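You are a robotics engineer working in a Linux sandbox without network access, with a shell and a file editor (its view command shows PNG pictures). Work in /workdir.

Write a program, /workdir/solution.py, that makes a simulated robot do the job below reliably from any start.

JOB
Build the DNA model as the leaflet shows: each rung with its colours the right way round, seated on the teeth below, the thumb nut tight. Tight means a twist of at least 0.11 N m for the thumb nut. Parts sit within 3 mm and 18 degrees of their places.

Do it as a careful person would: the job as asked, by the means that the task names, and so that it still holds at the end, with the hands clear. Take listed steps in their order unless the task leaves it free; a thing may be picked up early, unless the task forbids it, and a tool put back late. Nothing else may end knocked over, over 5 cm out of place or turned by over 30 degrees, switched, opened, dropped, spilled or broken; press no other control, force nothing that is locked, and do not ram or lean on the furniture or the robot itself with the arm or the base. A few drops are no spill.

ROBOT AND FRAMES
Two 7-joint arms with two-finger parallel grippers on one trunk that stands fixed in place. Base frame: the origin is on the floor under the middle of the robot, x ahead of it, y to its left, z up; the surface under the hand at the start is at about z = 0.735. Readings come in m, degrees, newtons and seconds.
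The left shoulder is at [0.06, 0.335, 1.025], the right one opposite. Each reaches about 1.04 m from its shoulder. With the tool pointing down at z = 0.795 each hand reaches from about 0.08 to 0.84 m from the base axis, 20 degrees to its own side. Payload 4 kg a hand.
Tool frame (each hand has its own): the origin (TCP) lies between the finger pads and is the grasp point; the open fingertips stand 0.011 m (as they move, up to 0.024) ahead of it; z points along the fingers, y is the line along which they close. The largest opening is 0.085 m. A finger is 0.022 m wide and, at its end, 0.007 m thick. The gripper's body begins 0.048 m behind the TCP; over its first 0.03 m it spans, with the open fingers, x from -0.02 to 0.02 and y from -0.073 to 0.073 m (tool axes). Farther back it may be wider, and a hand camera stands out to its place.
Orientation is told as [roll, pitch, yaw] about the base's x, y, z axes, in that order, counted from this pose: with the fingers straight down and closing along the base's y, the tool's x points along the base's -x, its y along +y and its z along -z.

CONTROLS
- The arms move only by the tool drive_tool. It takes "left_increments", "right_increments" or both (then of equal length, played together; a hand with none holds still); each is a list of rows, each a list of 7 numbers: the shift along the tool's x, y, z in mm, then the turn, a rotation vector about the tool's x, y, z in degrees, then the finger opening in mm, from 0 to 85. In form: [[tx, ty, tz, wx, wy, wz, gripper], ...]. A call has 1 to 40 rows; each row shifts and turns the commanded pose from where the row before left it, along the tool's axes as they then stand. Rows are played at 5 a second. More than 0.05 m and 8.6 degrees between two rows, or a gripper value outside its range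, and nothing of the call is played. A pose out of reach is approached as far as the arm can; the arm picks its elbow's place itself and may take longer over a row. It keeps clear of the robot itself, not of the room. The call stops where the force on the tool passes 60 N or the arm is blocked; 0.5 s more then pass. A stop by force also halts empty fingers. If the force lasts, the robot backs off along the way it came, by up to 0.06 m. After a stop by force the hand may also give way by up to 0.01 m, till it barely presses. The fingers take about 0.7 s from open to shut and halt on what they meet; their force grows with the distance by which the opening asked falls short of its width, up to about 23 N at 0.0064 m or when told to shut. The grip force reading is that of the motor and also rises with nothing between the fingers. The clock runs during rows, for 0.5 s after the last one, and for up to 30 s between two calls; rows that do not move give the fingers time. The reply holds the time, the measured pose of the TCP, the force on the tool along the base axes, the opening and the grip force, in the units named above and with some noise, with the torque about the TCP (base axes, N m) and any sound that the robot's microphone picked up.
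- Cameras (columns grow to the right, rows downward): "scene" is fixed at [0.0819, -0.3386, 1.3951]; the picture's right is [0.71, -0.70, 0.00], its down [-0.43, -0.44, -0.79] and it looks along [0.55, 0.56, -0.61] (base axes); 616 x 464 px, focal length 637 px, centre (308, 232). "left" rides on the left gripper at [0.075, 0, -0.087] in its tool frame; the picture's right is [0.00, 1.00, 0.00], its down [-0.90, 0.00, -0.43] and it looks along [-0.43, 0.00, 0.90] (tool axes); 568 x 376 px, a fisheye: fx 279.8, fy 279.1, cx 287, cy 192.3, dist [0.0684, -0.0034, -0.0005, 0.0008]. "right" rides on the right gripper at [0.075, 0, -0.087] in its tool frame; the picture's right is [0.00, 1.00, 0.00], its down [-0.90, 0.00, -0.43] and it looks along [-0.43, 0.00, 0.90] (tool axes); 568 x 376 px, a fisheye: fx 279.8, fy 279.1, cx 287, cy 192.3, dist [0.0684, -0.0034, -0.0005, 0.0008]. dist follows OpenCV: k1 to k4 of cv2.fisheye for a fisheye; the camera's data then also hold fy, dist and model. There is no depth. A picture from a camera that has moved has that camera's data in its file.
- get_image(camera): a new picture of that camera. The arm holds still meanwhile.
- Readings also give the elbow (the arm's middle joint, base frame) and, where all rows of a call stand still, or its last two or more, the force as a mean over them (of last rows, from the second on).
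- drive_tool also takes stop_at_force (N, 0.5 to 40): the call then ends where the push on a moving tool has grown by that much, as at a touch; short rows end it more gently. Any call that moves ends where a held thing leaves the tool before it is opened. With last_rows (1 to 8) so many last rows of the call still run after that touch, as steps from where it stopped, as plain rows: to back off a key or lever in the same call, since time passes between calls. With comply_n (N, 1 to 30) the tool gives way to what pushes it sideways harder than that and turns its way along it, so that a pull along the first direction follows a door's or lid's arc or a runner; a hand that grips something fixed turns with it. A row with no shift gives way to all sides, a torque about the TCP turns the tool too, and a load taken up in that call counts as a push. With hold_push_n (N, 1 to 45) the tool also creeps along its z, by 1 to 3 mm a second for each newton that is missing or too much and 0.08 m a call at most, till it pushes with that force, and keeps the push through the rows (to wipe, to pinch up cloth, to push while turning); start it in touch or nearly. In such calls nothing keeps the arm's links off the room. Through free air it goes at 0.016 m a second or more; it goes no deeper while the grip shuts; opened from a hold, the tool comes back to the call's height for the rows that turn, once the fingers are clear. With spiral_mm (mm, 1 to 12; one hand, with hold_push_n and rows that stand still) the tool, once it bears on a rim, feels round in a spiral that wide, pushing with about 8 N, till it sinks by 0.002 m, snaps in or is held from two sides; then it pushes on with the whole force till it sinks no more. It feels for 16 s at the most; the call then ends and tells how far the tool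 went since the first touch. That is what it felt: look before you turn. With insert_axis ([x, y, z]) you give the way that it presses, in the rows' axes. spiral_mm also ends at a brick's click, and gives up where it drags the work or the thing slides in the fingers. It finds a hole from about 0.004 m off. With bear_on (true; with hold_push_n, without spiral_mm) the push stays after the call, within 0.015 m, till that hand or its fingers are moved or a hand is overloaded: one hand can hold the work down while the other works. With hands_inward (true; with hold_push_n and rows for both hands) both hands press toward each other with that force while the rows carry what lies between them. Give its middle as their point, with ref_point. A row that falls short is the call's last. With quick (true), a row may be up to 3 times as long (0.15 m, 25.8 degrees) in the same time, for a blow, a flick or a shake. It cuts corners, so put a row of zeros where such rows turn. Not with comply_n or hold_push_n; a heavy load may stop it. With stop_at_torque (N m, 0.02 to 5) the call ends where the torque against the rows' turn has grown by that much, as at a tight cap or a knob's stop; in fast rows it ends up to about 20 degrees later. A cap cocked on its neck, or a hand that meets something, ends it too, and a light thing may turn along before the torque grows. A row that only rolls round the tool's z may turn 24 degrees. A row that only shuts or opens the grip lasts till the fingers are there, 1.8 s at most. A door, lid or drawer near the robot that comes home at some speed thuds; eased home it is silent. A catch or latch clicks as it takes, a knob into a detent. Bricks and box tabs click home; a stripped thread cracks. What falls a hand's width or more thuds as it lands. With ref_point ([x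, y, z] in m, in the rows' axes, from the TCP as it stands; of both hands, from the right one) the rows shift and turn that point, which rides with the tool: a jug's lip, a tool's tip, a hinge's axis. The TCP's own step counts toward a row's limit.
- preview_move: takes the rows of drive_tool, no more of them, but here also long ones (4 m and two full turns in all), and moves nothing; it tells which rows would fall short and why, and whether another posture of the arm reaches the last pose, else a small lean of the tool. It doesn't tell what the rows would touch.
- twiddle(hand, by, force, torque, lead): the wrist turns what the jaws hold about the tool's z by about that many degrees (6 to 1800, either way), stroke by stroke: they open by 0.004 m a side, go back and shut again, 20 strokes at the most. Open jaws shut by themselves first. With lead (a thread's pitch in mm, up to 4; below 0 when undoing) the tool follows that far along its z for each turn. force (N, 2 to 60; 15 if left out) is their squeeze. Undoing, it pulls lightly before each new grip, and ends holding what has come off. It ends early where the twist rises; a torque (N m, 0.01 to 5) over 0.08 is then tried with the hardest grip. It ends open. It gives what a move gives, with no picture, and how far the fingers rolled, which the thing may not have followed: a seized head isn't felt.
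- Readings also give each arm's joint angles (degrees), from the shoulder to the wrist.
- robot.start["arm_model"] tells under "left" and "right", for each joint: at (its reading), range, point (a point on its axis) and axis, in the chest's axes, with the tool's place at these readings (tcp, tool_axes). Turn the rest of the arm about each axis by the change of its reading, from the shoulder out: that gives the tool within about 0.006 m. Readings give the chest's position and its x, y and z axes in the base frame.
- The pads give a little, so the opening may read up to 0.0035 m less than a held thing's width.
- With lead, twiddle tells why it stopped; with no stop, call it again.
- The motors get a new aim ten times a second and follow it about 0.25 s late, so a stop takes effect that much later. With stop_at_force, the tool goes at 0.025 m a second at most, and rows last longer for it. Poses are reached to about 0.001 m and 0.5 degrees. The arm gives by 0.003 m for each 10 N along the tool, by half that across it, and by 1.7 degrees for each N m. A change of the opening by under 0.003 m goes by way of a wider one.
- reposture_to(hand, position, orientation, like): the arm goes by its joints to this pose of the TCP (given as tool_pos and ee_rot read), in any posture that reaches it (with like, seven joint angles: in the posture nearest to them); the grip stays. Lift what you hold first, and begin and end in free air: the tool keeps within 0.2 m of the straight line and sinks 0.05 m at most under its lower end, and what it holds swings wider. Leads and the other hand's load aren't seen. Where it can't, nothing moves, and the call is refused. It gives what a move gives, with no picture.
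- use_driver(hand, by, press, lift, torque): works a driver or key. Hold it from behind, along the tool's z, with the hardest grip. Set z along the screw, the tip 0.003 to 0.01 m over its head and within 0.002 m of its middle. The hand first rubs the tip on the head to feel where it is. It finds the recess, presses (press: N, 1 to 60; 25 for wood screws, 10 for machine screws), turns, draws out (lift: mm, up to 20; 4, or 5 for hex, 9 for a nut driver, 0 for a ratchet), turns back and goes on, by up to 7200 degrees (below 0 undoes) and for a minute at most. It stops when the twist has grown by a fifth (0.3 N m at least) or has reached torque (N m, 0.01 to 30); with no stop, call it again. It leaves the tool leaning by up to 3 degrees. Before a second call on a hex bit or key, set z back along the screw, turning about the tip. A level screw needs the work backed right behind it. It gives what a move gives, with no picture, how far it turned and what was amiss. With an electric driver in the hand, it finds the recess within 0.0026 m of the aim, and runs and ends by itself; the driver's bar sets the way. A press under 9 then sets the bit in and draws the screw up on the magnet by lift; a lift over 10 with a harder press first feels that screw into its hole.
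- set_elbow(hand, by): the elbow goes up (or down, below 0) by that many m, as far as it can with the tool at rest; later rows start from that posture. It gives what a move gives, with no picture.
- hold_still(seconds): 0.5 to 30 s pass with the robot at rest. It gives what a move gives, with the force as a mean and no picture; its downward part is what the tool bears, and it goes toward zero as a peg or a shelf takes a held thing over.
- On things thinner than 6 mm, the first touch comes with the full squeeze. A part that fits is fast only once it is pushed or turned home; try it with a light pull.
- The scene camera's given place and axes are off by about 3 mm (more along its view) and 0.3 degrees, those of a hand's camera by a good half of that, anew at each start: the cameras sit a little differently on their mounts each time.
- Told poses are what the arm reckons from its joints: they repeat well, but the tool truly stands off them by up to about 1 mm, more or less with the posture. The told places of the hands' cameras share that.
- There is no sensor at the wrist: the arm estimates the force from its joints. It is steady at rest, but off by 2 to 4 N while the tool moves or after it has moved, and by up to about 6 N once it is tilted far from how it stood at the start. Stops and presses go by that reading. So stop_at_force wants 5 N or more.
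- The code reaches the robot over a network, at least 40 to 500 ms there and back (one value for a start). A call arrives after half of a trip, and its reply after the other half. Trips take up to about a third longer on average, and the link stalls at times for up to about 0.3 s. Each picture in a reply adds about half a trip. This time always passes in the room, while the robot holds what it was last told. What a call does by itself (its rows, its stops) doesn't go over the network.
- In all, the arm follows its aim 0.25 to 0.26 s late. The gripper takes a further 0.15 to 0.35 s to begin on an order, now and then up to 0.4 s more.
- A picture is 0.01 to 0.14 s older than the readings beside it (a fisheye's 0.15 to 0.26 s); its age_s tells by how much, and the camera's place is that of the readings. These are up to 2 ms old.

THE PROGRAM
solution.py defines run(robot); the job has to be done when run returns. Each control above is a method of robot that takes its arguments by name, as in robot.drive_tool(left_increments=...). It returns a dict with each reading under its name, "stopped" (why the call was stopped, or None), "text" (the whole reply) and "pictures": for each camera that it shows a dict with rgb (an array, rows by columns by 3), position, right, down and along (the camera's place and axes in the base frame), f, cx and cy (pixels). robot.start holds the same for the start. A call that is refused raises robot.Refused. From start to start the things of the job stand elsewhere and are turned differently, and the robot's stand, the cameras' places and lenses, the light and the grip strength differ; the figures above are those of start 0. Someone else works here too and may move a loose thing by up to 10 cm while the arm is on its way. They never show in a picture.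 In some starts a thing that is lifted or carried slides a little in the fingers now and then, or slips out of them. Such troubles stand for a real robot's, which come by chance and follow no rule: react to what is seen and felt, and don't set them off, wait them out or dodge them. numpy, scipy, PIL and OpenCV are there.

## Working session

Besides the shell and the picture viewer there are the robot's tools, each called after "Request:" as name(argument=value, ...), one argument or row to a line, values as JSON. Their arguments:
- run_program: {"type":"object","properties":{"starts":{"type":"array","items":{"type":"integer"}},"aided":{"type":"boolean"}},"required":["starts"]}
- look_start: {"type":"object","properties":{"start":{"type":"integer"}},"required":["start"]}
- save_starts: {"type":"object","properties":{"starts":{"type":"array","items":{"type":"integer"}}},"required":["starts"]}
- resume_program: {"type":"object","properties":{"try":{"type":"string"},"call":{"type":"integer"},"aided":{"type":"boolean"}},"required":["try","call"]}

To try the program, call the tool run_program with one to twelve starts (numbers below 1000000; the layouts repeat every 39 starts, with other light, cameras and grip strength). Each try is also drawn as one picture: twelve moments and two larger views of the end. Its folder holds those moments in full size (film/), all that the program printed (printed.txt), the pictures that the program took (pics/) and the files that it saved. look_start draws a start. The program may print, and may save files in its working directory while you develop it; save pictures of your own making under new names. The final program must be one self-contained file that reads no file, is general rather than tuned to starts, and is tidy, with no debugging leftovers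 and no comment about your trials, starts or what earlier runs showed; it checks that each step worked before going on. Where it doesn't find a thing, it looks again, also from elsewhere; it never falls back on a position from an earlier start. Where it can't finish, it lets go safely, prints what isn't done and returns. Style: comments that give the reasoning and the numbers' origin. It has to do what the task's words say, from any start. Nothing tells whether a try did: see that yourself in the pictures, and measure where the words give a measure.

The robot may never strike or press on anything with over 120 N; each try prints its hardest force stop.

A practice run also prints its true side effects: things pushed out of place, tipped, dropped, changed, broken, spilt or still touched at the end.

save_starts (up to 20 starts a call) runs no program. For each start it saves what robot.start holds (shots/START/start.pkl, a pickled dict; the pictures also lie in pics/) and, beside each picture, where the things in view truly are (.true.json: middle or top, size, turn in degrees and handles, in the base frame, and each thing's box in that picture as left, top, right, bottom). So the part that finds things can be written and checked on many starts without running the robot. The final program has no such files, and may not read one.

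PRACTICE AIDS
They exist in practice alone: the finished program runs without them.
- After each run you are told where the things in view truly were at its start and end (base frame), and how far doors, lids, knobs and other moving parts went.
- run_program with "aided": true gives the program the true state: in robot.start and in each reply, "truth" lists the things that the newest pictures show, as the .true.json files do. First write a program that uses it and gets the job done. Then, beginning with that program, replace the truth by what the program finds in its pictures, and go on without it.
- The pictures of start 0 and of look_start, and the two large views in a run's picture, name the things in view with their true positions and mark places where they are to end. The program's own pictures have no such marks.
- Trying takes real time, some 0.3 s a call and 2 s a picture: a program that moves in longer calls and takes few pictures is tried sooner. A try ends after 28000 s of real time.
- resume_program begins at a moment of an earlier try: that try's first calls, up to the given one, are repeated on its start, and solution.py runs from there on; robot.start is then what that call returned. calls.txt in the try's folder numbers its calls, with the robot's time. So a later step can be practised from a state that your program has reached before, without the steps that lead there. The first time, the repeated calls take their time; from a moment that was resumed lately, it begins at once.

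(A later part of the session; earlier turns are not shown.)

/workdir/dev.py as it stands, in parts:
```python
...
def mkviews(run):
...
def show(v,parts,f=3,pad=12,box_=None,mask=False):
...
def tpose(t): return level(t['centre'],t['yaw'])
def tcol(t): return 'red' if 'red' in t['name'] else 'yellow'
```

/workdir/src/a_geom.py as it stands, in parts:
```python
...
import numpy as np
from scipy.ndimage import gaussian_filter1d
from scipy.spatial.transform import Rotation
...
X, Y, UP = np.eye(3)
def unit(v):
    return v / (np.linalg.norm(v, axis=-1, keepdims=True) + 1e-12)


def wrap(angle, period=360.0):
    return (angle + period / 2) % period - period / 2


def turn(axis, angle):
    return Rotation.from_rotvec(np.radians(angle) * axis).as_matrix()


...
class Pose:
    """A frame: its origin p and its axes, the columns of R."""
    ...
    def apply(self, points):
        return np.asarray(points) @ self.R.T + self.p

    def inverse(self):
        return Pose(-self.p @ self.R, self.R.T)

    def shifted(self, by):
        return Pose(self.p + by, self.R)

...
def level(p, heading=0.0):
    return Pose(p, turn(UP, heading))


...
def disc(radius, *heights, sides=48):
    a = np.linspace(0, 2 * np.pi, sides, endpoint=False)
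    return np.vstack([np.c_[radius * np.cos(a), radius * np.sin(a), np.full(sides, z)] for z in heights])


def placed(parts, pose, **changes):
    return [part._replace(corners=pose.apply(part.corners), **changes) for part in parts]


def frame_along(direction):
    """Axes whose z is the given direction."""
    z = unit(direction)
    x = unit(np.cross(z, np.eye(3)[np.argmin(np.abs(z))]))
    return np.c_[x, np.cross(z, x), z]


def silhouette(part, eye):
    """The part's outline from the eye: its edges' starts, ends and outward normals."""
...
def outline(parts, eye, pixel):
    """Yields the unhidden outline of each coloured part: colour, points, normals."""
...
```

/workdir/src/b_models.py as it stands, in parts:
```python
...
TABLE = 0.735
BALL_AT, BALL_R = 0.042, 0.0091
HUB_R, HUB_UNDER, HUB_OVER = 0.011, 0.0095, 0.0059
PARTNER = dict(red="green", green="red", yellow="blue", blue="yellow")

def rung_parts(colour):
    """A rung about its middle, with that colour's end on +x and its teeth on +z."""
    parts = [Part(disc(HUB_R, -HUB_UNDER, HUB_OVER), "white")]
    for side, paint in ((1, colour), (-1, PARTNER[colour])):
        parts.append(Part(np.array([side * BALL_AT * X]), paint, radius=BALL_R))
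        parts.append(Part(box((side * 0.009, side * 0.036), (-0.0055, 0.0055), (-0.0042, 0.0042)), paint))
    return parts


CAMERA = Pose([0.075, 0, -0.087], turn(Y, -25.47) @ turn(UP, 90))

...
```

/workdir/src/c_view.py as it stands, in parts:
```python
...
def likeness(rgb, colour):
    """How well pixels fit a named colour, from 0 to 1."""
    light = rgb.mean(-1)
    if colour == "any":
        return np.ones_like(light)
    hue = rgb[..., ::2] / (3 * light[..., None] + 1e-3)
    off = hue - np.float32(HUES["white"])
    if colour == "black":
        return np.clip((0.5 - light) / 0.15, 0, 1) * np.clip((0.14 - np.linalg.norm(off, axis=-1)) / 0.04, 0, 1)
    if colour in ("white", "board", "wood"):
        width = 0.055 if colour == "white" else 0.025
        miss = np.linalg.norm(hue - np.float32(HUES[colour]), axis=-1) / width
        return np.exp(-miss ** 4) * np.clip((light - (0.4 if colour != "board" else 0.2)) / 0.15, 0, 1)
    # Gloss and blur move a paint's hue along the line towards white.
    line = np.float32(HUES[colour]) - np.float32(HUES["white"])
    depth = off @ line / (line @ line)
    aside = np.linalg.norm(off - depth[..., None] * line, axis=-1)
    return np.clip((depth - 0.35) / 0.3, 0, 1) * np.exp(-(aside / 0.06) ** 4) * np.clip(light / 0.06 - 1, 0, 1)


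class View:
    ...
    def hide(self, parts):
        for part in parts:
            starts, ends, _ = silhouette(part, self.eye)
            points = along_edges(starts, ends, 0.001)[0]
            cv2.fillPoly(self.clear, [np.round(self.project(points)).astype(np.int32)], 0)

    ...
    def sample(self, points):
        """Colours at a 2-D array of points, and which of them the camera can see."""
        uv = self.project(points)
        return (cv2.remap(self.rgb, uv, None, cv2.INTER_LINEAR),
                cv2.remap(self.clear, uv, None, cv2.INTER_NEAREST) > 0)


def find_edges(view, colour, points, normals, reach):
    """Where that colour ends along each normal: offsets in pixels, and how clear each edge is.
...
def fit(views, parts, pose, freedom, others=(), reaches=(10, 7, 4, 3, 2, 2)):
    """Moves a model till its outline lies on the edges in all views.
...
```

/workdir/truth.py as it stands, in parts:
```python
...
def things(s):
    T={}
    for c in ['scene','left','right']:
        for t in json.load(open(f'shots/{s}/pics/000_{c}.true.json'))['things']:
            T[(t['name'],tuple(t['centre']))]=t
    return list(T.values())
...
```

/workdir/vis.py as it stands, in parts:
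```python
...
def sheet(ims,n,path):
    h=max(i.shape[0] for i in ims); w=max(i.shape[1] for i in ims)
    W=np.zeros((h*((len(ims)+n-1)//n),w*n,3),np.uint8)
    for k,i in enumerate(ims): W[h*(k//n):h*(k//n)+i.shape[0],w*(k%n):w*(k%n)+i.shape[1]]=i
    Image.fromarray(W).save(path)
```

View /workdir/v/a.png

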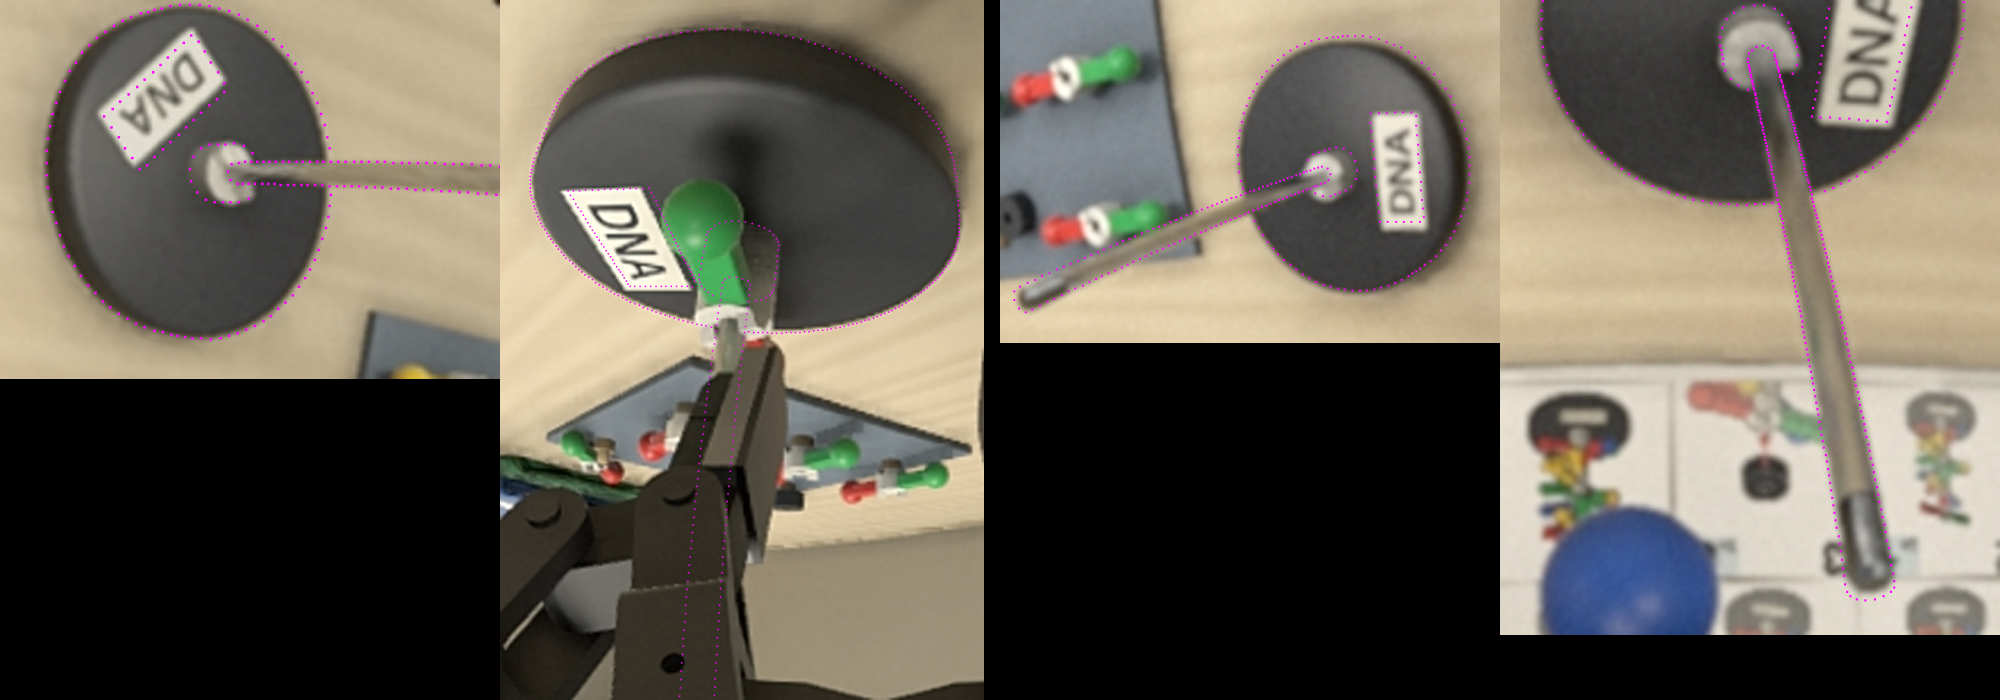

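```bash
cd /workdir && python - <<'E'
s=open('src/c_view.py').read()
s=s.replace("np.clip((0.5 - light) / 0.15, 0, 1)","np.clip((0.72 - light) / 0.25, 0, 1)")
open('src/c_view.py','w').write(s)
E
cat >> dev.py <<'E'
def fitdims(model,D,cases,free,iters=4,reach=3):
    """cases: (views,pose). model(D in mm)."""
    D=np.array(D,float); n=len(D)
    for it in range(iters):
        H=np.eye(n)/3.**2; g=np.zeros(n); Q=[]
        for ci,(V,P) in enumerate(cases):
            P,q=fit(V,model(D),P,free); cases[ci]=(V,P); Q.append(round(q,2)); obs=[]
            for i,v in enumerate(V):
                pp=model(D)
                for k in range(len(pp)):
                    for c,pt,nn in outline(placed([p._replace(colour=p.colour if m==k else None) for m,p in enumerate(pp)],P),v.eye,v.pixel):
                        o,cl=find_edges(v,c,pt,nn,reach); ok=cl>0.2
                        if ok.sum(): obs.append((i,k,unit(pt+nn*(o*v.pixel*np.linalg.norm(pt-v.eye,axis=1))[:,None]-v.eye)[ok]))
            def res(x):
                pp=model(D+x[:n]); Pn=P@Pose(x[n:n+3]/1000,Rotation.from_rotvec(x[n+3:n+6],degrees=True).as_matrix()); dv=x[n+6:].reshape(-1,3)
                return np.concatenate([(r@Pn.R@silhouette(pp[k],Pn.inverse().apply(V[i].eye+dv[i]/1000))[2].T).max(1)/V[i].pixel for i,k,r in obs])
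            m=n+6+3*len(V); r0=res(np.zeros(m)); J=np.array([(res(np.eye(m)[i]*0.02)-r0)/0.02 for i in range(m)]).T; W=1/(1+(r0/0.8)**2)
            h=J.T@(J*W[:,None]); b=J.T@(W*r0); h[n:,n:]+=np.diag(1/np.r_[np.array(free[:3])*1000+1e-3,np.array(free[3:])+1e-3,np.full(3*len(V),0.6)]**2)
            K=h[:n,n:]@np.linalg.inv(h[n:,n:]); H+=h[:n,:n]-K@h[n:,:n]; g+=b[:n]-K@b[n:]
        D-=np.linalg.solve(H,g); print(D.round(2),Q)
    return D
E
cat > t1.py <<'E'
from dev import *
def stand(D):
    R,h,ch,r,top,lw,l0,l1,hr=D/1000
    return [Part(np.vstack([disc(R,0,h-ch),disc(R-ch,h)]),'black',0),Part(disc(hr,h,0.0325),'white',2),Part(np.vstack([disc(r,0.0325,top-0.001),disc(r-0.001,top)]),'any',3),
            Part(box((-lw,lw),(-l0,-l1),[h]),'white',1)]
cases=[]; nuts=[]; TT=[]
for s in (1,2,5,22,26):
    A=mkviews(f'009_start{s}'); V=[v for v in A if v.hand=='left' and any(k in v.tag for k in('survey','tip'))]
    for v in V:
        if 'tip' in v.tag: v.hide(placed(rung_parts('red'),v.tool@Pose([0.001,0,0.0125],turn(Y,35)@turn(X,180))))
    t=[t for t in V[1].truth if t['name']=='helix stand'][0]; cases.append((V,level([*t['centre'][:2],TABLE],t['yaw']))); TT.append(t)
    V=[v for v in A if v.hand=='right' and any(k in v.tag for k in('survey','odd'))]
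    t=[t for t in V[-1].truth if t['name']=='thumb nut'][0]; print(t)
    if t['tilt']<1: nuts.append((V[-2:]+V[1:3],tpose(t)))
D=fitdims(stand,[64.5,18,2,3.4,213,29,22.5,48.5,11],cases,(0.003,0.003,0.0007,0.2,0.2,3))
for (V,P),t in zip(cases,TT): print(P.p-t['centre'],wrap(P.heading-t['yaw']),P.tilt)
def nut(D): return [Part(np.vstack([disc(D[0]/1000,-D[1]/1000+D[2]/1000,D[1]/1000-D[2]/1000),disc((D[0]-D[2])/1000,-D[1]/1000,D[1]/1000)]),'black')]
N=fitdims(nut,[15,7,0.5],nuts,(0.003,0.003,0.002,1,1,0))
for V,P in nuts: print(P.p)
V,P=cases[0]
sheet([show(V[-1],placed(stand(D),P),3)]+[show(V[1],placed(nut(N),P),6) for V,P in nuts[:2]],3,'v/a.png')
E
python t1.py
```

```text
{'name': 'thumb nut', 'centre': [0.647, -0.123, 0.75], 'size': [0.03, 0.03, 0.014], 'yaw': 12.0, 'tilt': 0, 'foot_top_z': [0.743, 0.757]}
{'name': 'thumb nut', 'centre': [0.693, -0.165, 0.747], 'size': [0.03, 0.03, 0.014], 'yaw': 2.0, 'tilt': 22, 'foot_top_z': [0.735, 0.76]}
{'name': 'thumb nut', 'centre': [0.71, -0.202, 0.758], 'size': [0.03, 0.03, 0.014], 'yaw': -90.0, 'tilt': 0, 'foot_top_z': [0.751, 0.765]}
{'name': 'thumb nut', 'centre': [0.676, -0.164, 0.758], 'size': [0.03, 0.03, 0.014], 'yaw': -90.0, 'tilt': 0, 'foot_top_z': [0.751, 0.765]}
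{'name': 'thumb nut', 'centre': [0.712, -0.176, 0.742], 'size': [0.03, 0.03, 0.014], 'yaw': -154.0, 'tilt': 0, 'foot_top_z': [0.735, 0.749]}
[ 64.68  18.73   3.36   3.73 212.99  28.57  23.39  48.31  10.91] [0.78, 0.91, 0.9, 0.85, 0.84]
[ 64.7   18.89   3.52   3.86 213.03  28.54  23.54  48.33  10.91] [0.86, 0.92, 0.94, 0.94, 0.95]
[ 64.7   18.95   3.53   3.89 213.09  28.54  23.57  48.34  10.91] [0.87, 0.93, 0.94, 0.94, 0.95]
[ 64.7   18.97   3.53   3.9  213.13  28.54  23.58  48.35  10.91] [0.87, 0.93, 0.94, 0.94, 0.95]
[ 0.0014 -0.0001 -0.1072] 1.62840915085917 0.2903906490112722
[ 0.      0.0004 -0.1064] -0.2304221972060816 0.20908005223235737
[-0.0006 -0.0012 -0.1075] -0.42324441478859853 0.22012599682917425
[ 0.0006 -0.0019 -0.1081] -1.510855939374153 0.3040711341568441
[-0.0004  0.0003 -0.1075] -0.30490366894980525 0.15152568948166564
[14.59  7.16  0.34] [0.7, 0.81, 0.54, 0.95]
[14.48  7.25  0.32] [0.71, 0.81, 0.53, 0.99]
[14.46  7.26  0.35] [0.7, 0.82, 0.52, 1.0]
[14.45  7.29  0.38] [0.7, 0.82, 0.52, 1.0]
[ 0.6466 -0.1243  0.7501]
[ 0.7079 -0.2021  0.7583]
[ 0.6755 -0.1642  0.7581]
[ 0.7105 -0.1768  0.7418]
```

View /workdir/v/a.png

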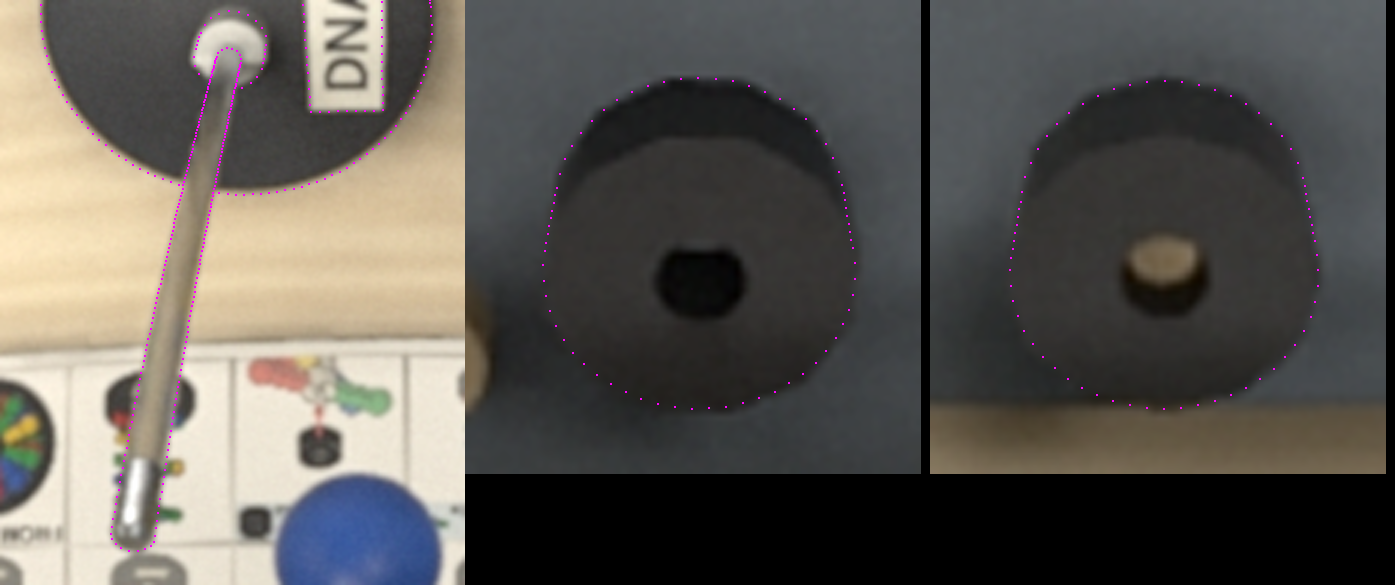

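```bash
cd /workdir && python - <<'E'
s=open('src/b_models.py').read()
i=s.index('def rung_parts'); j=s.index('CAMERA = ')
s=s[:i]+'''TWIST = 34.3
PITCH = HUB_UNDER + HUB_OVER
BASE_R, BASE_H, SEAT_H, ROD_R, ROD_H = 0.065, 0.019, 0.0325, 0.0039, 0.2135
NUT_R, NUT_H = 0.0145, 0.0144
TEETH = Part(box((-0.0105, 0.0105), (-0.003, 0.003), (HUB_OVER, 0.0095)) @ turn(UP, 90 + TWIST).T, None)


def rung_parts(colour):
    """A rung about its middle, with that colour's end on +x and its teeth on +z."""
    parts = [Part(disc(HUB_R, -HUB_UNDER, HUB_OVER), "white"), TEETH]
    for side, paint in ((1, colour), (-1, PARTNER[colour])):
        parts.append(Part(np.array([side * BALL_AT * X]), paint, radius=BALL_R))
        parts.append(Part(box((side * 0.009, side * 0.036), (-0.0055, 0.0055), (-0.0042, 0.0042)), paint))
    return parts


def rod_part(start, layer):
    return Part(np.vstack([disc(ROD_R, start, ROD_H - 0.001), disc(ROD_R - 0.001, ROD_H)]), "any", layer)


STAND_PARTS = [Part(np.vstack([disc(BASE_R - 0.0003, 0, BASE_H - 0.0035), disc(BASE_R - 0.0038, BASE_H)]), "black", -3),
               Part(box((-0.0285, 0.0285), (-0.0484, -0.0236), [BASE_H]), "white", -2),
               Part(disc(HUB_R, BASE_H, SEAT_H), "white", -1)]
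NUT_PARTS = [Part(disc(NUT_R, -NUT_H / 2, NUT_H / 2), "black")]

'''+s[j:]
open('src/b_models.py','w').write(s)
E
cat > t1.py <<'E'
from dev import *
def eul(P): return np.r_[P.p*1000,Rotation.from_matrix(P.R).as_euler('xyz',degrees=True)].round(2)
# nominal grip: rung (x towards camera side) in tool
th=35; R=turn(UP,180)@turn(Y,-th)@np.diag([-1.,1,-1]); GR=Pose(np.array([0.006,0,0.0025-HUB_UNDER])-R@[0.011,0,0.024],R).inverse()
ims=[]
for s in (1,2,5,22,26):
    A=[v for v in mkviews(f'009_start{s}') if v.hand=='left']; g=lambda k:[v for v in A if v.tag.endswith('_'+k)]
    ar=g('around')[0]; P0=ar.tool@GR
    t=min([t for t in ar.truth if ' and ' in t['name']],key=lambda t:np.linalg.norm(P0.p-t['centre'])); c=PARTNER[tcol(t)]; parts=rung_parts(c)
    P,q=fit(g('hover'),parts,P0,(0.005,)*3+(3,5,5)); print(s,'hover',eul(P0.inverse()@P),round(q,2))
    P,q=fit(g('hover')+[ar],parts,P0,(0.005,)*3+(3,5,5)); print(s,'3view',eul(P0.inverse()@P),round(q,2))
    for v in g('around')+g('shut')+g('held')+g('tip')+g('over')+g('in')+g('seat'):
        N=v.tool@GR; Q,q=fit([v],parts,N,(0.003,0.001,0.003,1,5,5)); print('    ',v.tag,eul(N.inverse()@Q),round(q,2))
        if 'over' in v.tag: ims.append(show(v,placed(parts,Q),4,box_=(245,145,330,290),mask=True)); H=v.tool.inverse()@Q
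    t=[t for t in g('tip')[0].truth if t['name']=='helix stand'][0]; S=level([*t['centre'][:2],TABLE],t['yaw'])
    for v in g('tip')+g('over')+g('in'): v.hide(placed(parts,v.tool@H))
    O=g('over')[0].tool@H; I=g('in')[0].tool@H; Rr=level([0,0,0],O.heading).R
    top=Pose([0,0,ROD_H])
    for name,V,pp,fr in(('rod',g('tip'),[rod_part(0.13,1)],(0.004,0.004,0.001,0.1,0.1,0)),('rod full',g('tip'),[rod_part(0.04,1)],(0.004,0.004,0.001,0.3,0.3,0)),('all',g('tip'),STAND_PARTS+[rod_part(SEAT_H,1)],(0.004,0.004,0.001,0.5,0.5,2))):
        T,q=fit(V,placed(pp,top.inverse()),S@top,fr); print('   ',name,'tip-hub over',((T.p-O.p)@Rr*1000).round(2),'in',((T.p-I.p)@Rr*1000).round(2)[:2],'z',T.p[2].round(4),round(T.tilt,2),round(q,2))
sheet(ims,5,'v/a.png')
E
python t1.py
```

```text
1 hover [-0.44 -0.32  0.02  0.1  -0.66  0.27] 0.7
1 3view [ 0.23 -0.4  -0.01 -0.09 -0.31  0.32] 0.67
     015_left_around [ 0.79 -0.49 -0.05 -0.   -0.39  0.31] 0.62
     016_left_shut [ 0.2   0.29  0.06 -0.   -0.37  0.42] 0.77
     017_left_held [ 0.85  0.12  0.77 -0.    0.09 -0.02] 0.82
     018_left_tip [ 1.12  0.05  0.6   0.   -0.31  0.11] 0.85
     019_left_tip [ 1.23  0.12  0.64 -0.   -0.3  -0.03] 0.85
     020_left_over [ 1.16  0.11  0.64  0.   -0.29  0.05] 0.9
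     021_left_in [ 1.21  0.05  0.64  0.   -0.31  0.11] 0.9
     022_left_seat [0.32 0.04 0.14 0.   0.49 0.21] 0.61
    rod tip-hub over [ -2.54  -1.63 -18.22] in [-1.94  0.13] z 0.9481 0.01 0.94
    rod full tip-hub over [ -2.59  -1.63 -18.22] in [-1.98  0.13] z 0.9481 0.1 0.89
    all tip-hub over [ -2.68  -1.7  -18.51] in [-2.07  0.06] z 0.9478 0.1 0.93
2 hover [ 0.53 -0.38  0.95  0.01 -0.01 -0.16] 0.8
2 3view [ 0.49 -0.4   1.    0.13  0.02 -0.13] 0.76
     017_left_around [-0.05 -0.38  0.82  0.02  0.26 -0.17] 0.69
     018_left_shut [0.04 0.   0.46 0.   0.48 0.03] 0.7
     019_left_held [ 0.5   0.    0.56 -0.   -0.41  0.04] 0.87
     020_left_tip [ 0.58 -0.02  1.18 -0.01 -0.08  2.95] 0.75
     021_left_tip [ 1.15  0.06  1.28 -0.   -0.1   2.99] 0.81
     022_left_over [ 1.24  0.08  1.36 -0.01 -0.09  3.07] 0.76
     023_left_in [ 1.29  0.06  1.36 -0.01 -0.14  3.08] 0.81
     024_left_seat [ 0.97  0.08  1.25 -0.01 -0.03  3.15] 0.71
    rod tip-hub over [ -0.61  -0.65 -18.75] in [-1.06  0.  ] z 0.9485 0.02 0.94
    rod full tip-hub over [ -0.63  -0.58 -18.72] in [-1.08  0.07] z 0.9485 0.13 0.92
    all tip-hub over [ -0.49  -0.5  -18.56] in [-0.93  0.15] z 0.9487 0.29 0.94
5 hover [-0.76  0.7  -1.34  0.12  0.03  0.38] 0.71
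5 3view [-0.49  0.62 -1.11  0.28 -0.16  0.34] 0.69
     015_left_around [-0.22  0.46 -1.08 -0.   -0.19  0.3 ] 0.55
     016_left_shut [ 0.05  0.26 -0.72 -0.   -0.14  0.43] 0.56
     017_left_held [-0.29  0.01 -0.86  0.    0.03  0.1 ] 0.79
     018_left_tip [ 0.33 -0.08 -0.35  0.    0.28  0.15] 0.73
     019_left_tip [ 0.23 -0.06 -0.34  0.    0.27  0.17] 0.76
     020_left_over [ 0.3  -0.03 -0.3  -0.    0.29  0.15] 0.81
     021_left_in [ 0.18 -0.05 -0.35 -0.    0.28  0.2 ] 0.77
     022_left_seat [ 0.19 -0.22 -0.48 -0.    0.26 -0.22] 0.43
    rod tip-hub over [ -0.25  -0.65 -17.38] in [-0.11  0.65] z 0.9478 0.01 0.93
    rod full tip-hub over [ -0.21  -0.61 -17.29] in [-0.07  0.69] z 0.9479 0.08 0.94
    all tip-hub over [ -0.33  -0.56 -17.6 ] in [-0.19  0.75] z 0.9476 0.2 0.97
22 hover [-2.57  0.35 -2.77  0.36  1.62  0.45] 0.64
22 3view [-2.11  0.04 -2.01 -0.16  1.14  0.36] 0.57
     015_left_around [-0.27 -0.01 -0.91 -0.01  0.8   0.17] 0.65
     016_left_shut [ 0.16  0.15 -0.91  0.    0.91  0.34] 0.68
     017_left_held [ 0.63  0.15 -0.57  0.    0.16  0.06] 0.84
     018_left_tip [1.34 0.2  0.19 0.01 0.43 3.86] 0.81
     019_left_tip [ 0.63  0.11 -0.15  0.01  0.62  3.76] 0.7
     020_left_over [1.18 0.18 0.1  0.01 0.47 3.86] 0.76
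     021_left_in [ 0.67  0.24 -0.16  0.02  0.71  3.96] 0.79
     022_left_seat [ 0.24  0.16 -0.64  0.03  1.2   3.77] 0.65
    rod tip-hub over [ -0.73   0.56 -18.2 ] in [-1.51  0.34] z 0.948 0.01 0.93
    rod full tip-hub over [ -0.91   0.42 -18.26] in [-1.69  0.21] z 0.9479 0.24 0.94
    all tip-hub over [ -0.92   0.41 -18.62] in [-1.71  0.2 ] z 0.9475 0.25 0.95
26 hover [-0.64 -0.16 -0.83 -0.04  0.44  0.35] 0.8
26 3view [-0.34 -0.35 -0.48  0.03  0.11  0.15] 0.71
     015_left_around [-0.68 -0.45 -1.08 -0.   -0.4   0.17] 0.6
     016_left_shut [ 0.02  0.12 -1.29 -0.   -0.21  0.38] 0.67
     017_left_held [-0.11 -0.03 -0.56  0.   -0.03  0.13] 0.89
     018_left_tip [ 1.38  0.04  0.06 -0.01  0.25  5.65] 1.0
     019_left_tip [ 1.44  0.03  0.09 -0.01  0.13  5.69] 0.88
     020_left_over [ 1.04  0.07 -0.15 -0.01  0.25  5.71] 0.99
     021_left_in [ 1.05  0.11 -0.06 -0.01  0.29  5.7 ] 0.88
     022_left_seat [ 0.67  0.35 -0.04  0.07  1.19  5.5 ] 0.58
    rod tip-hub over [ -0.49  -0.09 -18.21] in [ 0.34 -0.33] z 0.9481 0.0 0.93
    rod full tip-hub over [ -0.5   -0.04 -18.19] in [ 0.34 -0.29] z 0.9481 0.08 0.95
    all tip-hub over [ -0.51   0.01 -18.11] in [ 0.32 -0.24] z 0.9482 0.13 0.96
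```

View /workdir/v/a.png

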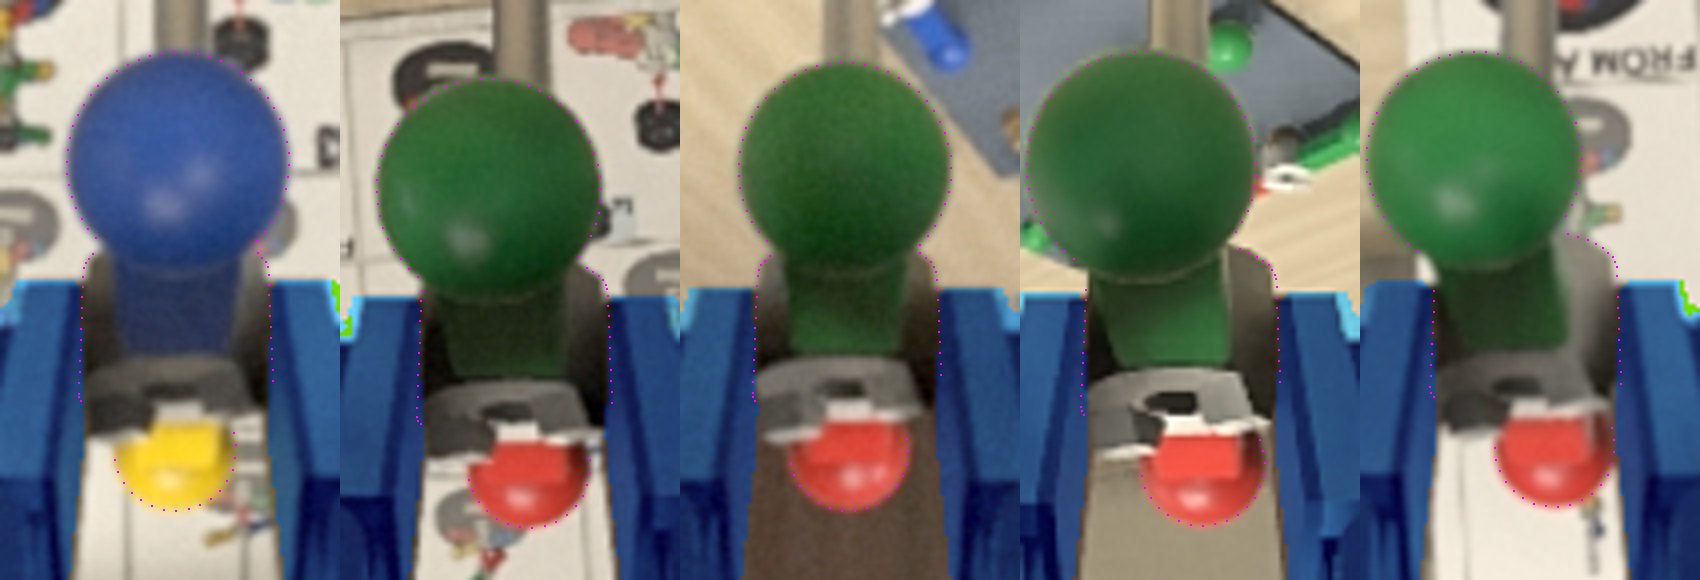

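```bash
cd /workdir
cat > src/d_scene.py <<'E'


# ---------------------------------------------------------------- finding things

CELL = 0.002
Rung = namedtuple("Rung", "colour pose")


class Plan:
    """The table from straight above, merged from several views."""

    def __init__(self, views, x=(0.16, 0.96), y=(-0.56, 0.80)):
        self.views = views
        self.xy = np.stack(np.meshgrid(np.arange(*x, CELL), np.arange(*y, CELL), indexing="ij"), -1)

    def maps(self, z, *colours):
        """How well each cell at that height fits each colour; near, steep views count most."""
        points = np.dstack([self.xy, np.full(self.xy.shape[:2], z)])
        sums, total = 0.0, 1e-6
        for view in self.views:
            rgb, seen = view.sample(points)
            weight = seen * ((view.eye[2] - z) / np.linalg.norm(points - view.eye, axis=-1)) ** 8
            sums = sums + weight * np.array([likeness(rgb, colour) for colour in colours])
            total = total + weight
        return np.float32(sums / total)

    def cell(self, point):
        return tuple(np.clip(np.round((point[:2] - self.xy[0, 0]) / CELL).astype(int), 0,
                             np.array(self.xy.shape[:2]) - 1))

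    def best(self, score):
        at = np.unravel_index(np.argmax(score), score.shape)
        return at, self.xy[at]

    def near(self, point, radius):
        return np.linalg.norm(self.xy - point[:2], axis=-1) < radius


def round_kernel(radius):
    n = 2 * int(round(radius / CELL)) + 1
    return cv2.getStructuringElement(cv2.MORPH_ELLIPSE, (n, n))


def disc_mean(image, radius, inner=0.0):
    r = np.arange(-int(radius / CELL), int(radius / CELL) + 1) * CELL
    distance = np.hypot(*np.meshgrid(r, r))
    kernel = np.float32((distance <= radius) & (distance >= inner))
    return cv2.filter2D(image, -1, kernel / kernel.sum())


def offset(image, by):
    """The map's values that far from each cell."""
    return cv2.warpAffine(image, np.float32([[1, 0, -by[1] / CELL], [0, 1, -by[0] / CELL]]), image.shape[::-1])


def nearest_views(views, point, count):
    def rank(view):
        seen = view.sample(point + disc(0.035, 0, sides=12)[None])[1].mean()
        return np.linalg.norm(view.eye - point) / (seen + 0.01)
    return sorted(views, key=rank)[:count]


def find_rungs(plan, heights=(0.745, 0.753, 0.761, 0.77, 0.785)):
    """A rung is a bar and a ball of one colour, their partners opposite and a white hub between."""
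    guesses = []
    for z in heights:
        red, green, yellow, blue, white = plan.maps(z, "red", "green", "yellow", "blue", "white")
        hub = np.minimum(disc_mean(white, 0.008) / 0.4, 1)
        for colour, pair in (("red", (red, green)), ("yellow", (yellow, blue))):
            # Taking off the colour's share round about keeps wide things, like cloth, out.
            bars = [np.maximum(disc_mean(m, 0.004) - disc_mean(m, 0.018, 0.013), 0) for m in pair]
            best, heading = np.zeros_like(hub), np.zeros_like(hub)
            for angle in range(0, 360, 6):
                way = turn(UP, angle)[:, 0]
                ends = [sum(offset(m, side * s * way) for s in (0.018, 0.03, 0.044)) / 3
                        for m, side in zip(bars, (1, -1))]
                score = np.sqrt(ends[0] * ends[1]) * (0.5 + 0.5 * hub)
                heading[score > best] = angle
                best = np.maximum(best, score)
            while best.max() > 0.25:
                at, xy = plan.best(best)
                guesses.append((best[at], colour, level([*xy, z], heading[at])))
                best[plan.near(xy, 0.015)] = 0
    rungs, tried = [], []
    for _, colour, pose in sorted(guesses, key=lambda guess: -guess[0]):
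        if any(np.linalg.norm(pose.p[:2] - p[:2]) < 0.018 for p in [r.pose.p for r in rungs]):
            continue
        if any(np.linalg.norm(pose.p - p) < 0.01 for p in tried):
            continue
        tried.append(pose.p)
        pose, found = fit(nearest_views(plan.views, pose.p, 3), rung_parts(colour), pose,
                          (0.005, 0.005, 0.006, 0, 12, 5))
        if found > 0.4 and TABLE < pose.p[2] < TABLE + 0.07:
            rungs.append(Rung(colour, pose))
    return rungs


def find_nut(plan):
    """The nut is the one black spot of its size."""
    guesses = []
    for z in (0.746, 0.754, 0.762):
        black, board = plan.maps(z, "black", "board")
        black = np.maximum(black - board, 0)
        score = disc_mean(black, 0.012) - disc_mean(black, 0.032, 0.023)
        for _ in range(3):
            at, xy = plan.best(score)
            guesses.append((score[at], level([*xy, z])))
            score[plan.near(xy, 0.02)] = 0
    for score, pose in sorted(guesses, key=lambda guess: -guess[0]):
        if score > 0.45:
            pose, found = fit(nearest_views(plan.views, pose.p, 3), NUT_PARTS, pose, (0.005, 0.005, 0.006, 8, 8, 0))
            if found > 0.5 and TABLE < pose.p[2] < TABLE + 0.06:
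                return pose
    return None


def find_stand(plan, built):
    """The stand is a black disc; the white label on it tells how it is turned."""
    black, white = plan.maps(TABLE + BASE_H, "black", "white")
    score = disc_mean(black, 0.06, 0.048) - disc_mean(black, 0.085, 0.075)
    for _ in range(3):
        _, xy = plan.best(score)
        score[plan.near(xy, 0.05)] = 0
        label = box(np.linspace(-0.026, 0.026, 14), np.linspace(-0.046, -0.026, 6), [0])
        poses = [level([*xy, TABLE], angle) for angle in range(0, 360, 4)]
        pose = max(poses, key=lambda pose: sum(white[plan.cell(p)] for p in pose.apply(label)))
        pose, found = fit(nearest_views(plan.views, pose.p, 4), model_parts(built), pose,
                          (0.005, 0.005, 0.001, 0.3, 0.3, 5))
        if found > 0.5:
            return level([*pose.p[:2], TABLE], pose.heading)
    return None
E
python - <<'E'
s=open('/workdir/src/b_models.py').read()
s=s.replace('''CAMERA = Pose''','''SEQUENCE = ("red", "yellow", "green", "blue", "blue", "red", "yellow", "green", "green", "yellow", "red")


def seat(step):
    """Where the rung of that step belongs on the stand; its +x end has the leaflet's colour."""
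    return level([0, 0, SEAT_H + step * PITCH + HUB_UNDER], step * TWIST)


def model_parts(built):
    """The stand with so many rungs on it."""
    parts = STAND_PARTS + [rod_part(SEAT_H + built * PITCH, built)]
    for step in range(built):
        parts += placed(rung_parts(SEQUENCE[step]), seat(step), layer=step)
    return parts


CAMERA = Pose''')
open('/workdir/src/b_models.py','w').write(s)
E
cat > t3.py <<'E'
from dev import *
ims=[]
for s in (1,2,5,12,22,26):
    V=[v for v in mkviews(f'009_start{s}') if 'survey' in v.tag]; T={}
    for v in V:
        for t in v.truth: T[(t['name'],tuple(t['centre']))]=t
    T=list(T.values()); t0=time.time(); plan=Plan(V); S=find_stand(plan,0); t1=time.time(); R=find_rungs(plan); t2=time.time(); N=find_nut(plan); t3=time.time()
    st=[t for t in T if t['name']=='helix stand'][0]; nt=[t for t in T if t['name']=='thumb nut'][0]
    print(s,'time %.1f %.1f %.1f'%(t1-t0,t2-t1,t3-t2),'stand',S and ((S.p-st['centre'])[:2]*1000).round(1),S and round(wrap(S.heading-st['yaw']),1),'nut',N and ((N.p-nt['centre'])*1000).round(1),len(R))
    for r in R:
        t=min([t for t in T if ' and ' in t['name']],key=lambda t:np.linalg.norm(r.pose.p-t['centre']))
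        e=(r.pose.p-t['centre'])*1000
        if abs(e).max()>2 or t['tilt']>2 or r.pose.tilt>2.5 or abs(wrap(r.pose.heading-t['yaw']))>2: print('   ',r.colour,e.round(1),round(wrap(r.pose.heading-t['yaw']),1),round(r.pose.tilt),t['tilt'])
    if s in(5,22,26):
        m=plan.maps(TABLE+0.004,'white','wood','board'); ims.append((m.transpose(1,2,0)*255).astype(np.uint8)[::-1,::-1])
sheet(ims,3,'v/a.png')
E
python t3.py
```

```text
1 time 0.4 7.5 0.9 stand [ 1.5 -1.6] -0.6 nut [-0.5 -3.   1.6] 11
    red [-0.1 -3.2 -1.1] -0.3 2 9
    red [ 1.4  0.  -6.1] 0.3 2 0
    red [ 0.5 -2.6 -1.1] -0.0 0 0
    red [ 0.5 -2.8 -1. ] -0.1 1 0
    red [ 0.8 -2.  -2.2] 0.2 0 0
    yellow [ 4.8  1.6 -9.3] 0.5 2 0
    yellow [ 2.2 -0.4  0.4] 0.1 0 0
    yellow [ 3.9 -2.4 -9.1] -0.2 0 0
    yellow [ 1.9 -0.8 -3.6] 0.1 1 0
    yellow [2.2 0.2 4.3] -0.4 13 24
    red [ 0.7 -2.6 -1.9] -0.1 0 0
2 time 0.4 8.3 0.9 stand [-0.5  0.2] -0.2 nut [-0.  -0.2 -3.6] 12
    red [-0.5  0.8 -2.2] 0.1 6 5
    yellow [-0.2 -0.5  1.4] 1.1 2 27
    yellow [-0.3 -0.8  2.1] 0.5 3 4
    yellow [ 0.3  0.1 -2.5] 0.2 1 0
    yellow [ 0.4  0.  -2.6] 0.5 0 0
    yellow [  0.5 -60.9   0.1] -179.5 0 0
    red [-0.1 -0.  -2.1] 0.1 2 90
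5 time 0.4 7.3 0.9 stand [-1.7 -1.1] -1.3 nut [ 1.3 -2.5 -4.8] 14
    red [-2.1 -1.3 -0.5] 0.3 0 0
    red [-2.7 -1.4  0.2] 0.1 1 0
    red [-3.3 -1.4  0.2] 0.2 0 0
    yellow [-2.4 -1.2  1.3] -0.1 6 5
    red [-0.9 -0.3 -2.2] 0.1 0 0
    yellow [-0.7 -1.3 -2.3] -0.1 0 0
    red [-1.7 -2.8 -2.2] -0.4 2 90
    red [-2.4 61.4  0.3] -179.9 1 0
    yellow [ 0.  61.8 -5.2] 178.8 0 0
    red [-1.7 -1.8 -1.7] -0.2 5 5
    red [-14.6  10.4  16.8] 1.0 4 90
12 time 0.4 8.8 0.9 stand [0.8 0.3] -0.2 nut [ 4.4  0.4 -4.3] 11
    yellow [-3.1 -1.9  5.4] -0.2 4 0
    yellow [-3.6  0.5  4.5] 1.3 2 0
    red [ 2.1  1.5 -2.1] 1.0 1 0
    red [1.2 0.8 1.2] 1.0 4 5
    yellow [-1.8 -3.2  2.9] 0.7 0 28
    red [ 2.5  0.4 -2.3] -0.2 0 0
22 time 0.4 8.7 0.9 stand [ 1. -1.] -0.4 nut [ 4.4 -0.4 -2.5] 12
    red [ 1.4 -1.9 -2.3] 0.1 1 0
    red [-0.1 -1.8  4.7] 0.3 1 28
    yellow [ 1.8 -1.3 -1.4] 0.8 5 5
    yellow [ 1.6 60.7 -1.1] -179.6 1 0
    yellow [ 1.9 -2.5 -2.4] 0.1 0 0
26 time 0.5 8.7 1.0 stand [-1.5  0.7] 1.0 nut [-7.9 -0.   9.7] 14
    red [-2.4 -1.4 -0.4] 0.0 1 0
    red [-2.8 -1.7  0.4] 0.2 1 0
    red [-2.9 -1.4  0.2] 0.1 2 0
    yellow [ 0.8  1.4 -0.5] 0.2 6 139
    yellow [ 0.5  0.2 -0.3] 0.1 11 12
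    red [-2.8 61.8  0.1] -178.5 3 0
    red [ 8.3  1.4 -9.9] 0.7 1 0
    red [-3.3 -7.3  5.5] 0.6 4 0
```

View /workdir/v/a.png

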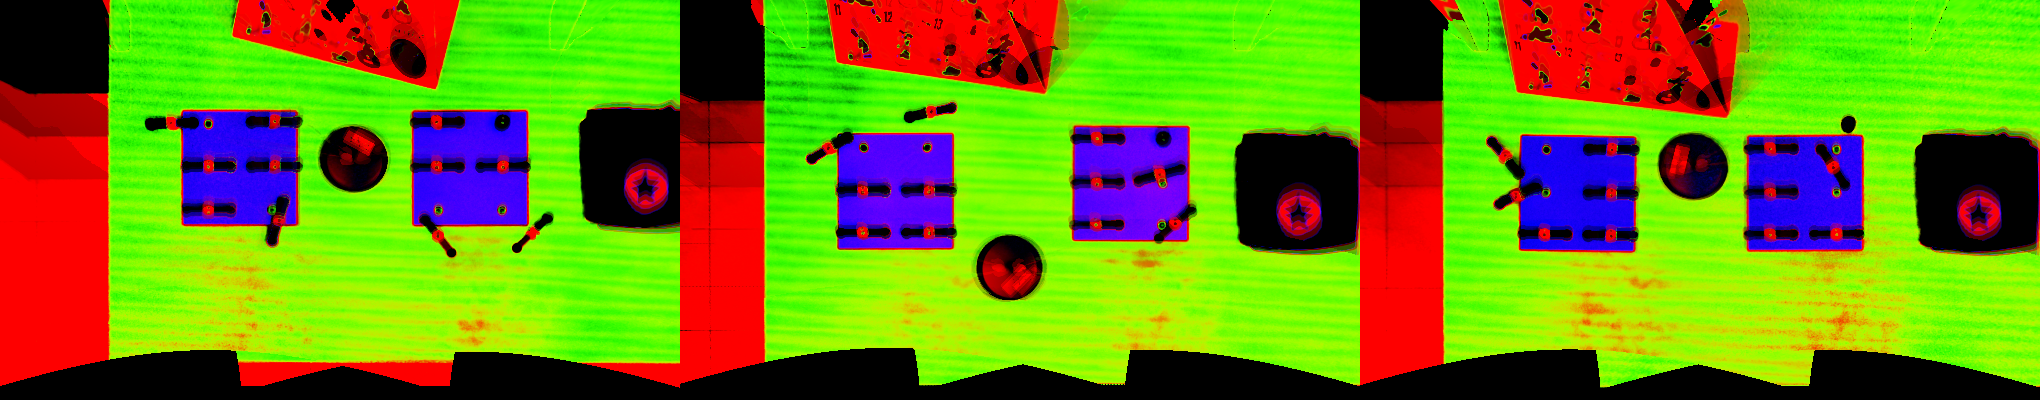

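```bash
cd /workdir && cat > t1.py <<'E'
from dev import *
V=[v for v in mkviews('009_start1') if 'survey' in v.tag]
t=[t for t in V[3].truth if t['centre'][:2]==[0.49,0.308]][0]
for dz in(-0.016,-0.008,0,0.008):
    N=nearest_views(V,np.array(t['centre']),3); ray=t['centre']-N[0].eye
    P0=tpose(t).shifted(ray/ray[2]*dz); P,q=fit(N,rung_parts('yellow'),P0,(0.005,0.005,0.006,0,12,5)); print(dz,[v.tag for v in N],(P.p-t['centre'])*1000,q)
    if dz==-0.016: Image.fromarray(np.vstack([cv2.resize(show(v,placed(rung_parts('yellow'),P),6),(700,260)) for v in N])).save('v/a.png')
E
python t1.py
```

```text
-0.016 ['007_left_survey', '006_left_survey', '003_right_survey'] [  4.0711  -2.7949 -10.9735] 0.7238095238095238
-0.008 ['007_left_survey', '006_left_survey', '003_right_survey'] [ 3.6462 -2.2207 -8.6205] 0.7757009345794392
0 ['007_left_survey', '006_left_survey', '003_right_survey'] [ 3.1274 -0.7342 -3.483 ] 0.8256880733944955
0.008 ['007_left_survey', '006_left_survey', '003_right_survey'] [ 2.746  -0.3906 -0.815 ] 0.7454545454545455
```

```bash
cd /workdir
python - <<'E'
s=open('/workdir/src/d_scene.py').read()
i=s.index('def find_rungs'); j=s.index('def find_nut')
s=s[:i]+'''def rung_guesses(plan, z):
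    """Yields score, colour and pose wherever two partner colours flank a white hub."""
    red, green, yellow, blue, white = plan.maps(z, "red", "green", "yellow", "blue", "white")
    hub = np.minimum(disc_mean(white, 0.008) / 0.4, 1)
    for colour, pair in (("red", (red, green)), ("yellow", (yellow, blue))):
        # Taking off the colour's share round about keeps wide things, like cloth, out.
        bars = [np.maximum(disc_mean(m, 0.004) - disc_mean(m, 0.018, 0.013), 0) for m in pair]
        best, heading = np.zeros_like(hub), np.zeros_like(hub)
        for angle in range(0, 360, 6):
            way = turn(UP, angle)[:, 0]
            ends = [sum(offset(m, side * s * way) for s in (0.018, 0.03, 0.044)) / 3
                    for m, side in zip(bars, (1, -1))]
            score = np.sqrt(ends[0] * ends[1]) * (0.3 + 0.7 * hub)
            heading[score > best] = angle
            best = np.maximum(best, score)
        while best.max() > 0.2:
            at, xy = plan.best(best)
            yield best[at], colour, level([*xy, z], heading[at])
            best[plan.near(xy, 0.015)] = 0


def overlap(a, b):
    """Whether two rungs would need the same room; a gap under 10 mm between their axes can't be."""
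    axis = np.linspace(-BALL_AT, BALL_AT, 15)[:, None] * X
    gaps = np.linalg.norm(a.apply(axis)[:, None, :2] - b.apply(axis)[:, :2], axis=-1)
    return np.mean(gaps.min(1) < 0.01) > 0.25


def find_rungs(plan):
    """All loose rungs. They are sought at two heights: on the table or a board, and on higher things."""
    guesses = [guess for z in (0.754, 0.778) for guess in rung_guesses(plan, z)]
    rungs = []
    for _, colour, pose in sorted(guesses, key=lambda guess: -guess[0]):
        if any(rung.colour == colour and overlap(pose, rung.pose) for rung in rungs):
            continue
        pose, found = fit(nearest_views(plan.views, pose.p, 3), rung_parts(colour), pose,
                          (0.01, 0.01, 0.015, 0, 12, 5), reaches=(10, 7, 7, 5, 4, 3, 2, 2))
        if found > 0.45 and TABLE < pose.p[2] < TABLE + 0.07:
            if not any(np.linalg.norm(pose.p - rung.pose.p) < 0.014 for rung in rungs):
                rungs.append(Rung(colour, pose))
    return rungs


def find_roll(views, rung):
    """How the rung lies about its bar, which only the hub shows: the bar sits
    nearer its toothed face than its notched one. Returns the rolled pose."""
    grid = np.stack(np.meshgrid(*[np.linspace(-0.016, 0.016, 33)] * 2), -1)
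    solids = [(ConvexHull(part.corners).equations, part.colour in ("white", None))
              for part in rung_parts(rung.colour) if not part.radius]
    return solids


'''+s[j:]
open('/workdir/src/d_scene.py','w').write(s)
E
sed -i 's/^from scipy.ndimage import gaussian_filter1d/&\nfrom scipy.spatial import ConvexHull/' src/a_geom.py
cat > t1.py <<'E'
from dev import *
ims=[]
def hubview(v,c,R=None):
    ax=frame_along(c-v.eye); r=unit(np.cross(ax[:,2],R)); ax=np.c_[np.cross(r,ax[:,2]),r]
    g=np.stack(np.meshgrid(*[np.linspace(-0.02,0.02,200)]*2),-1)
    return (255*np.clip(v.sample(c+g@ax.T)[0]*np.array([1.12,1,0.79])*0.7,0,1)**0.8).astype(np.uint8)
for s in (1,2,5,12,22,26):
    for v in mkviews(f'009_start{s}'):
        if 'odd' in v.tag:
            t=min(v.truth,key=lambda t:np.linalg.norm(v.tool.p[:2]-t['centre'][:2]) if ' and ' in t['name'] else 9)
            if t['tilt']>15 and np.linalg.norm(v.tool.p[:2]-t['centre'][:2])<0.05:
                P,q=fit([v],rung_parts(tcol(t)),tpose(t),(0.002,0.002,0.001,0,10,3)); im=hubview(v,P.p,P.R[:,0]); cv2.putText(im,f"{s} {t['tilt']}",(2,14),0,0.5,(255,0,255),1); ims.append(im)
    t=[t for t in v.truth if ' and ' in t['name'] and t['tilt']<1 and t['centre'][2]<0.762]
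for s in (2,22,26):
    v=[v for v in mkviews(f'009_start{s}') if 'odd' in v.tag][-1]
    for t in sorted([t for t in v.truth if ' and ' in t['name'] and t['tilt']<1],key=lambda t:np.linalg.norm(v.eye-t['centre']))[:2]:
        P,q=fit([v],rung_parts(tcol(t)),tpose(t),(0.002,0.002,0.001,0,10,3)); ims.append(hubview(v,P.p,P.R[:,0]))
sheet(ims,8,'v/a.png')
E
python t1.py
```

```text
(no output)
```

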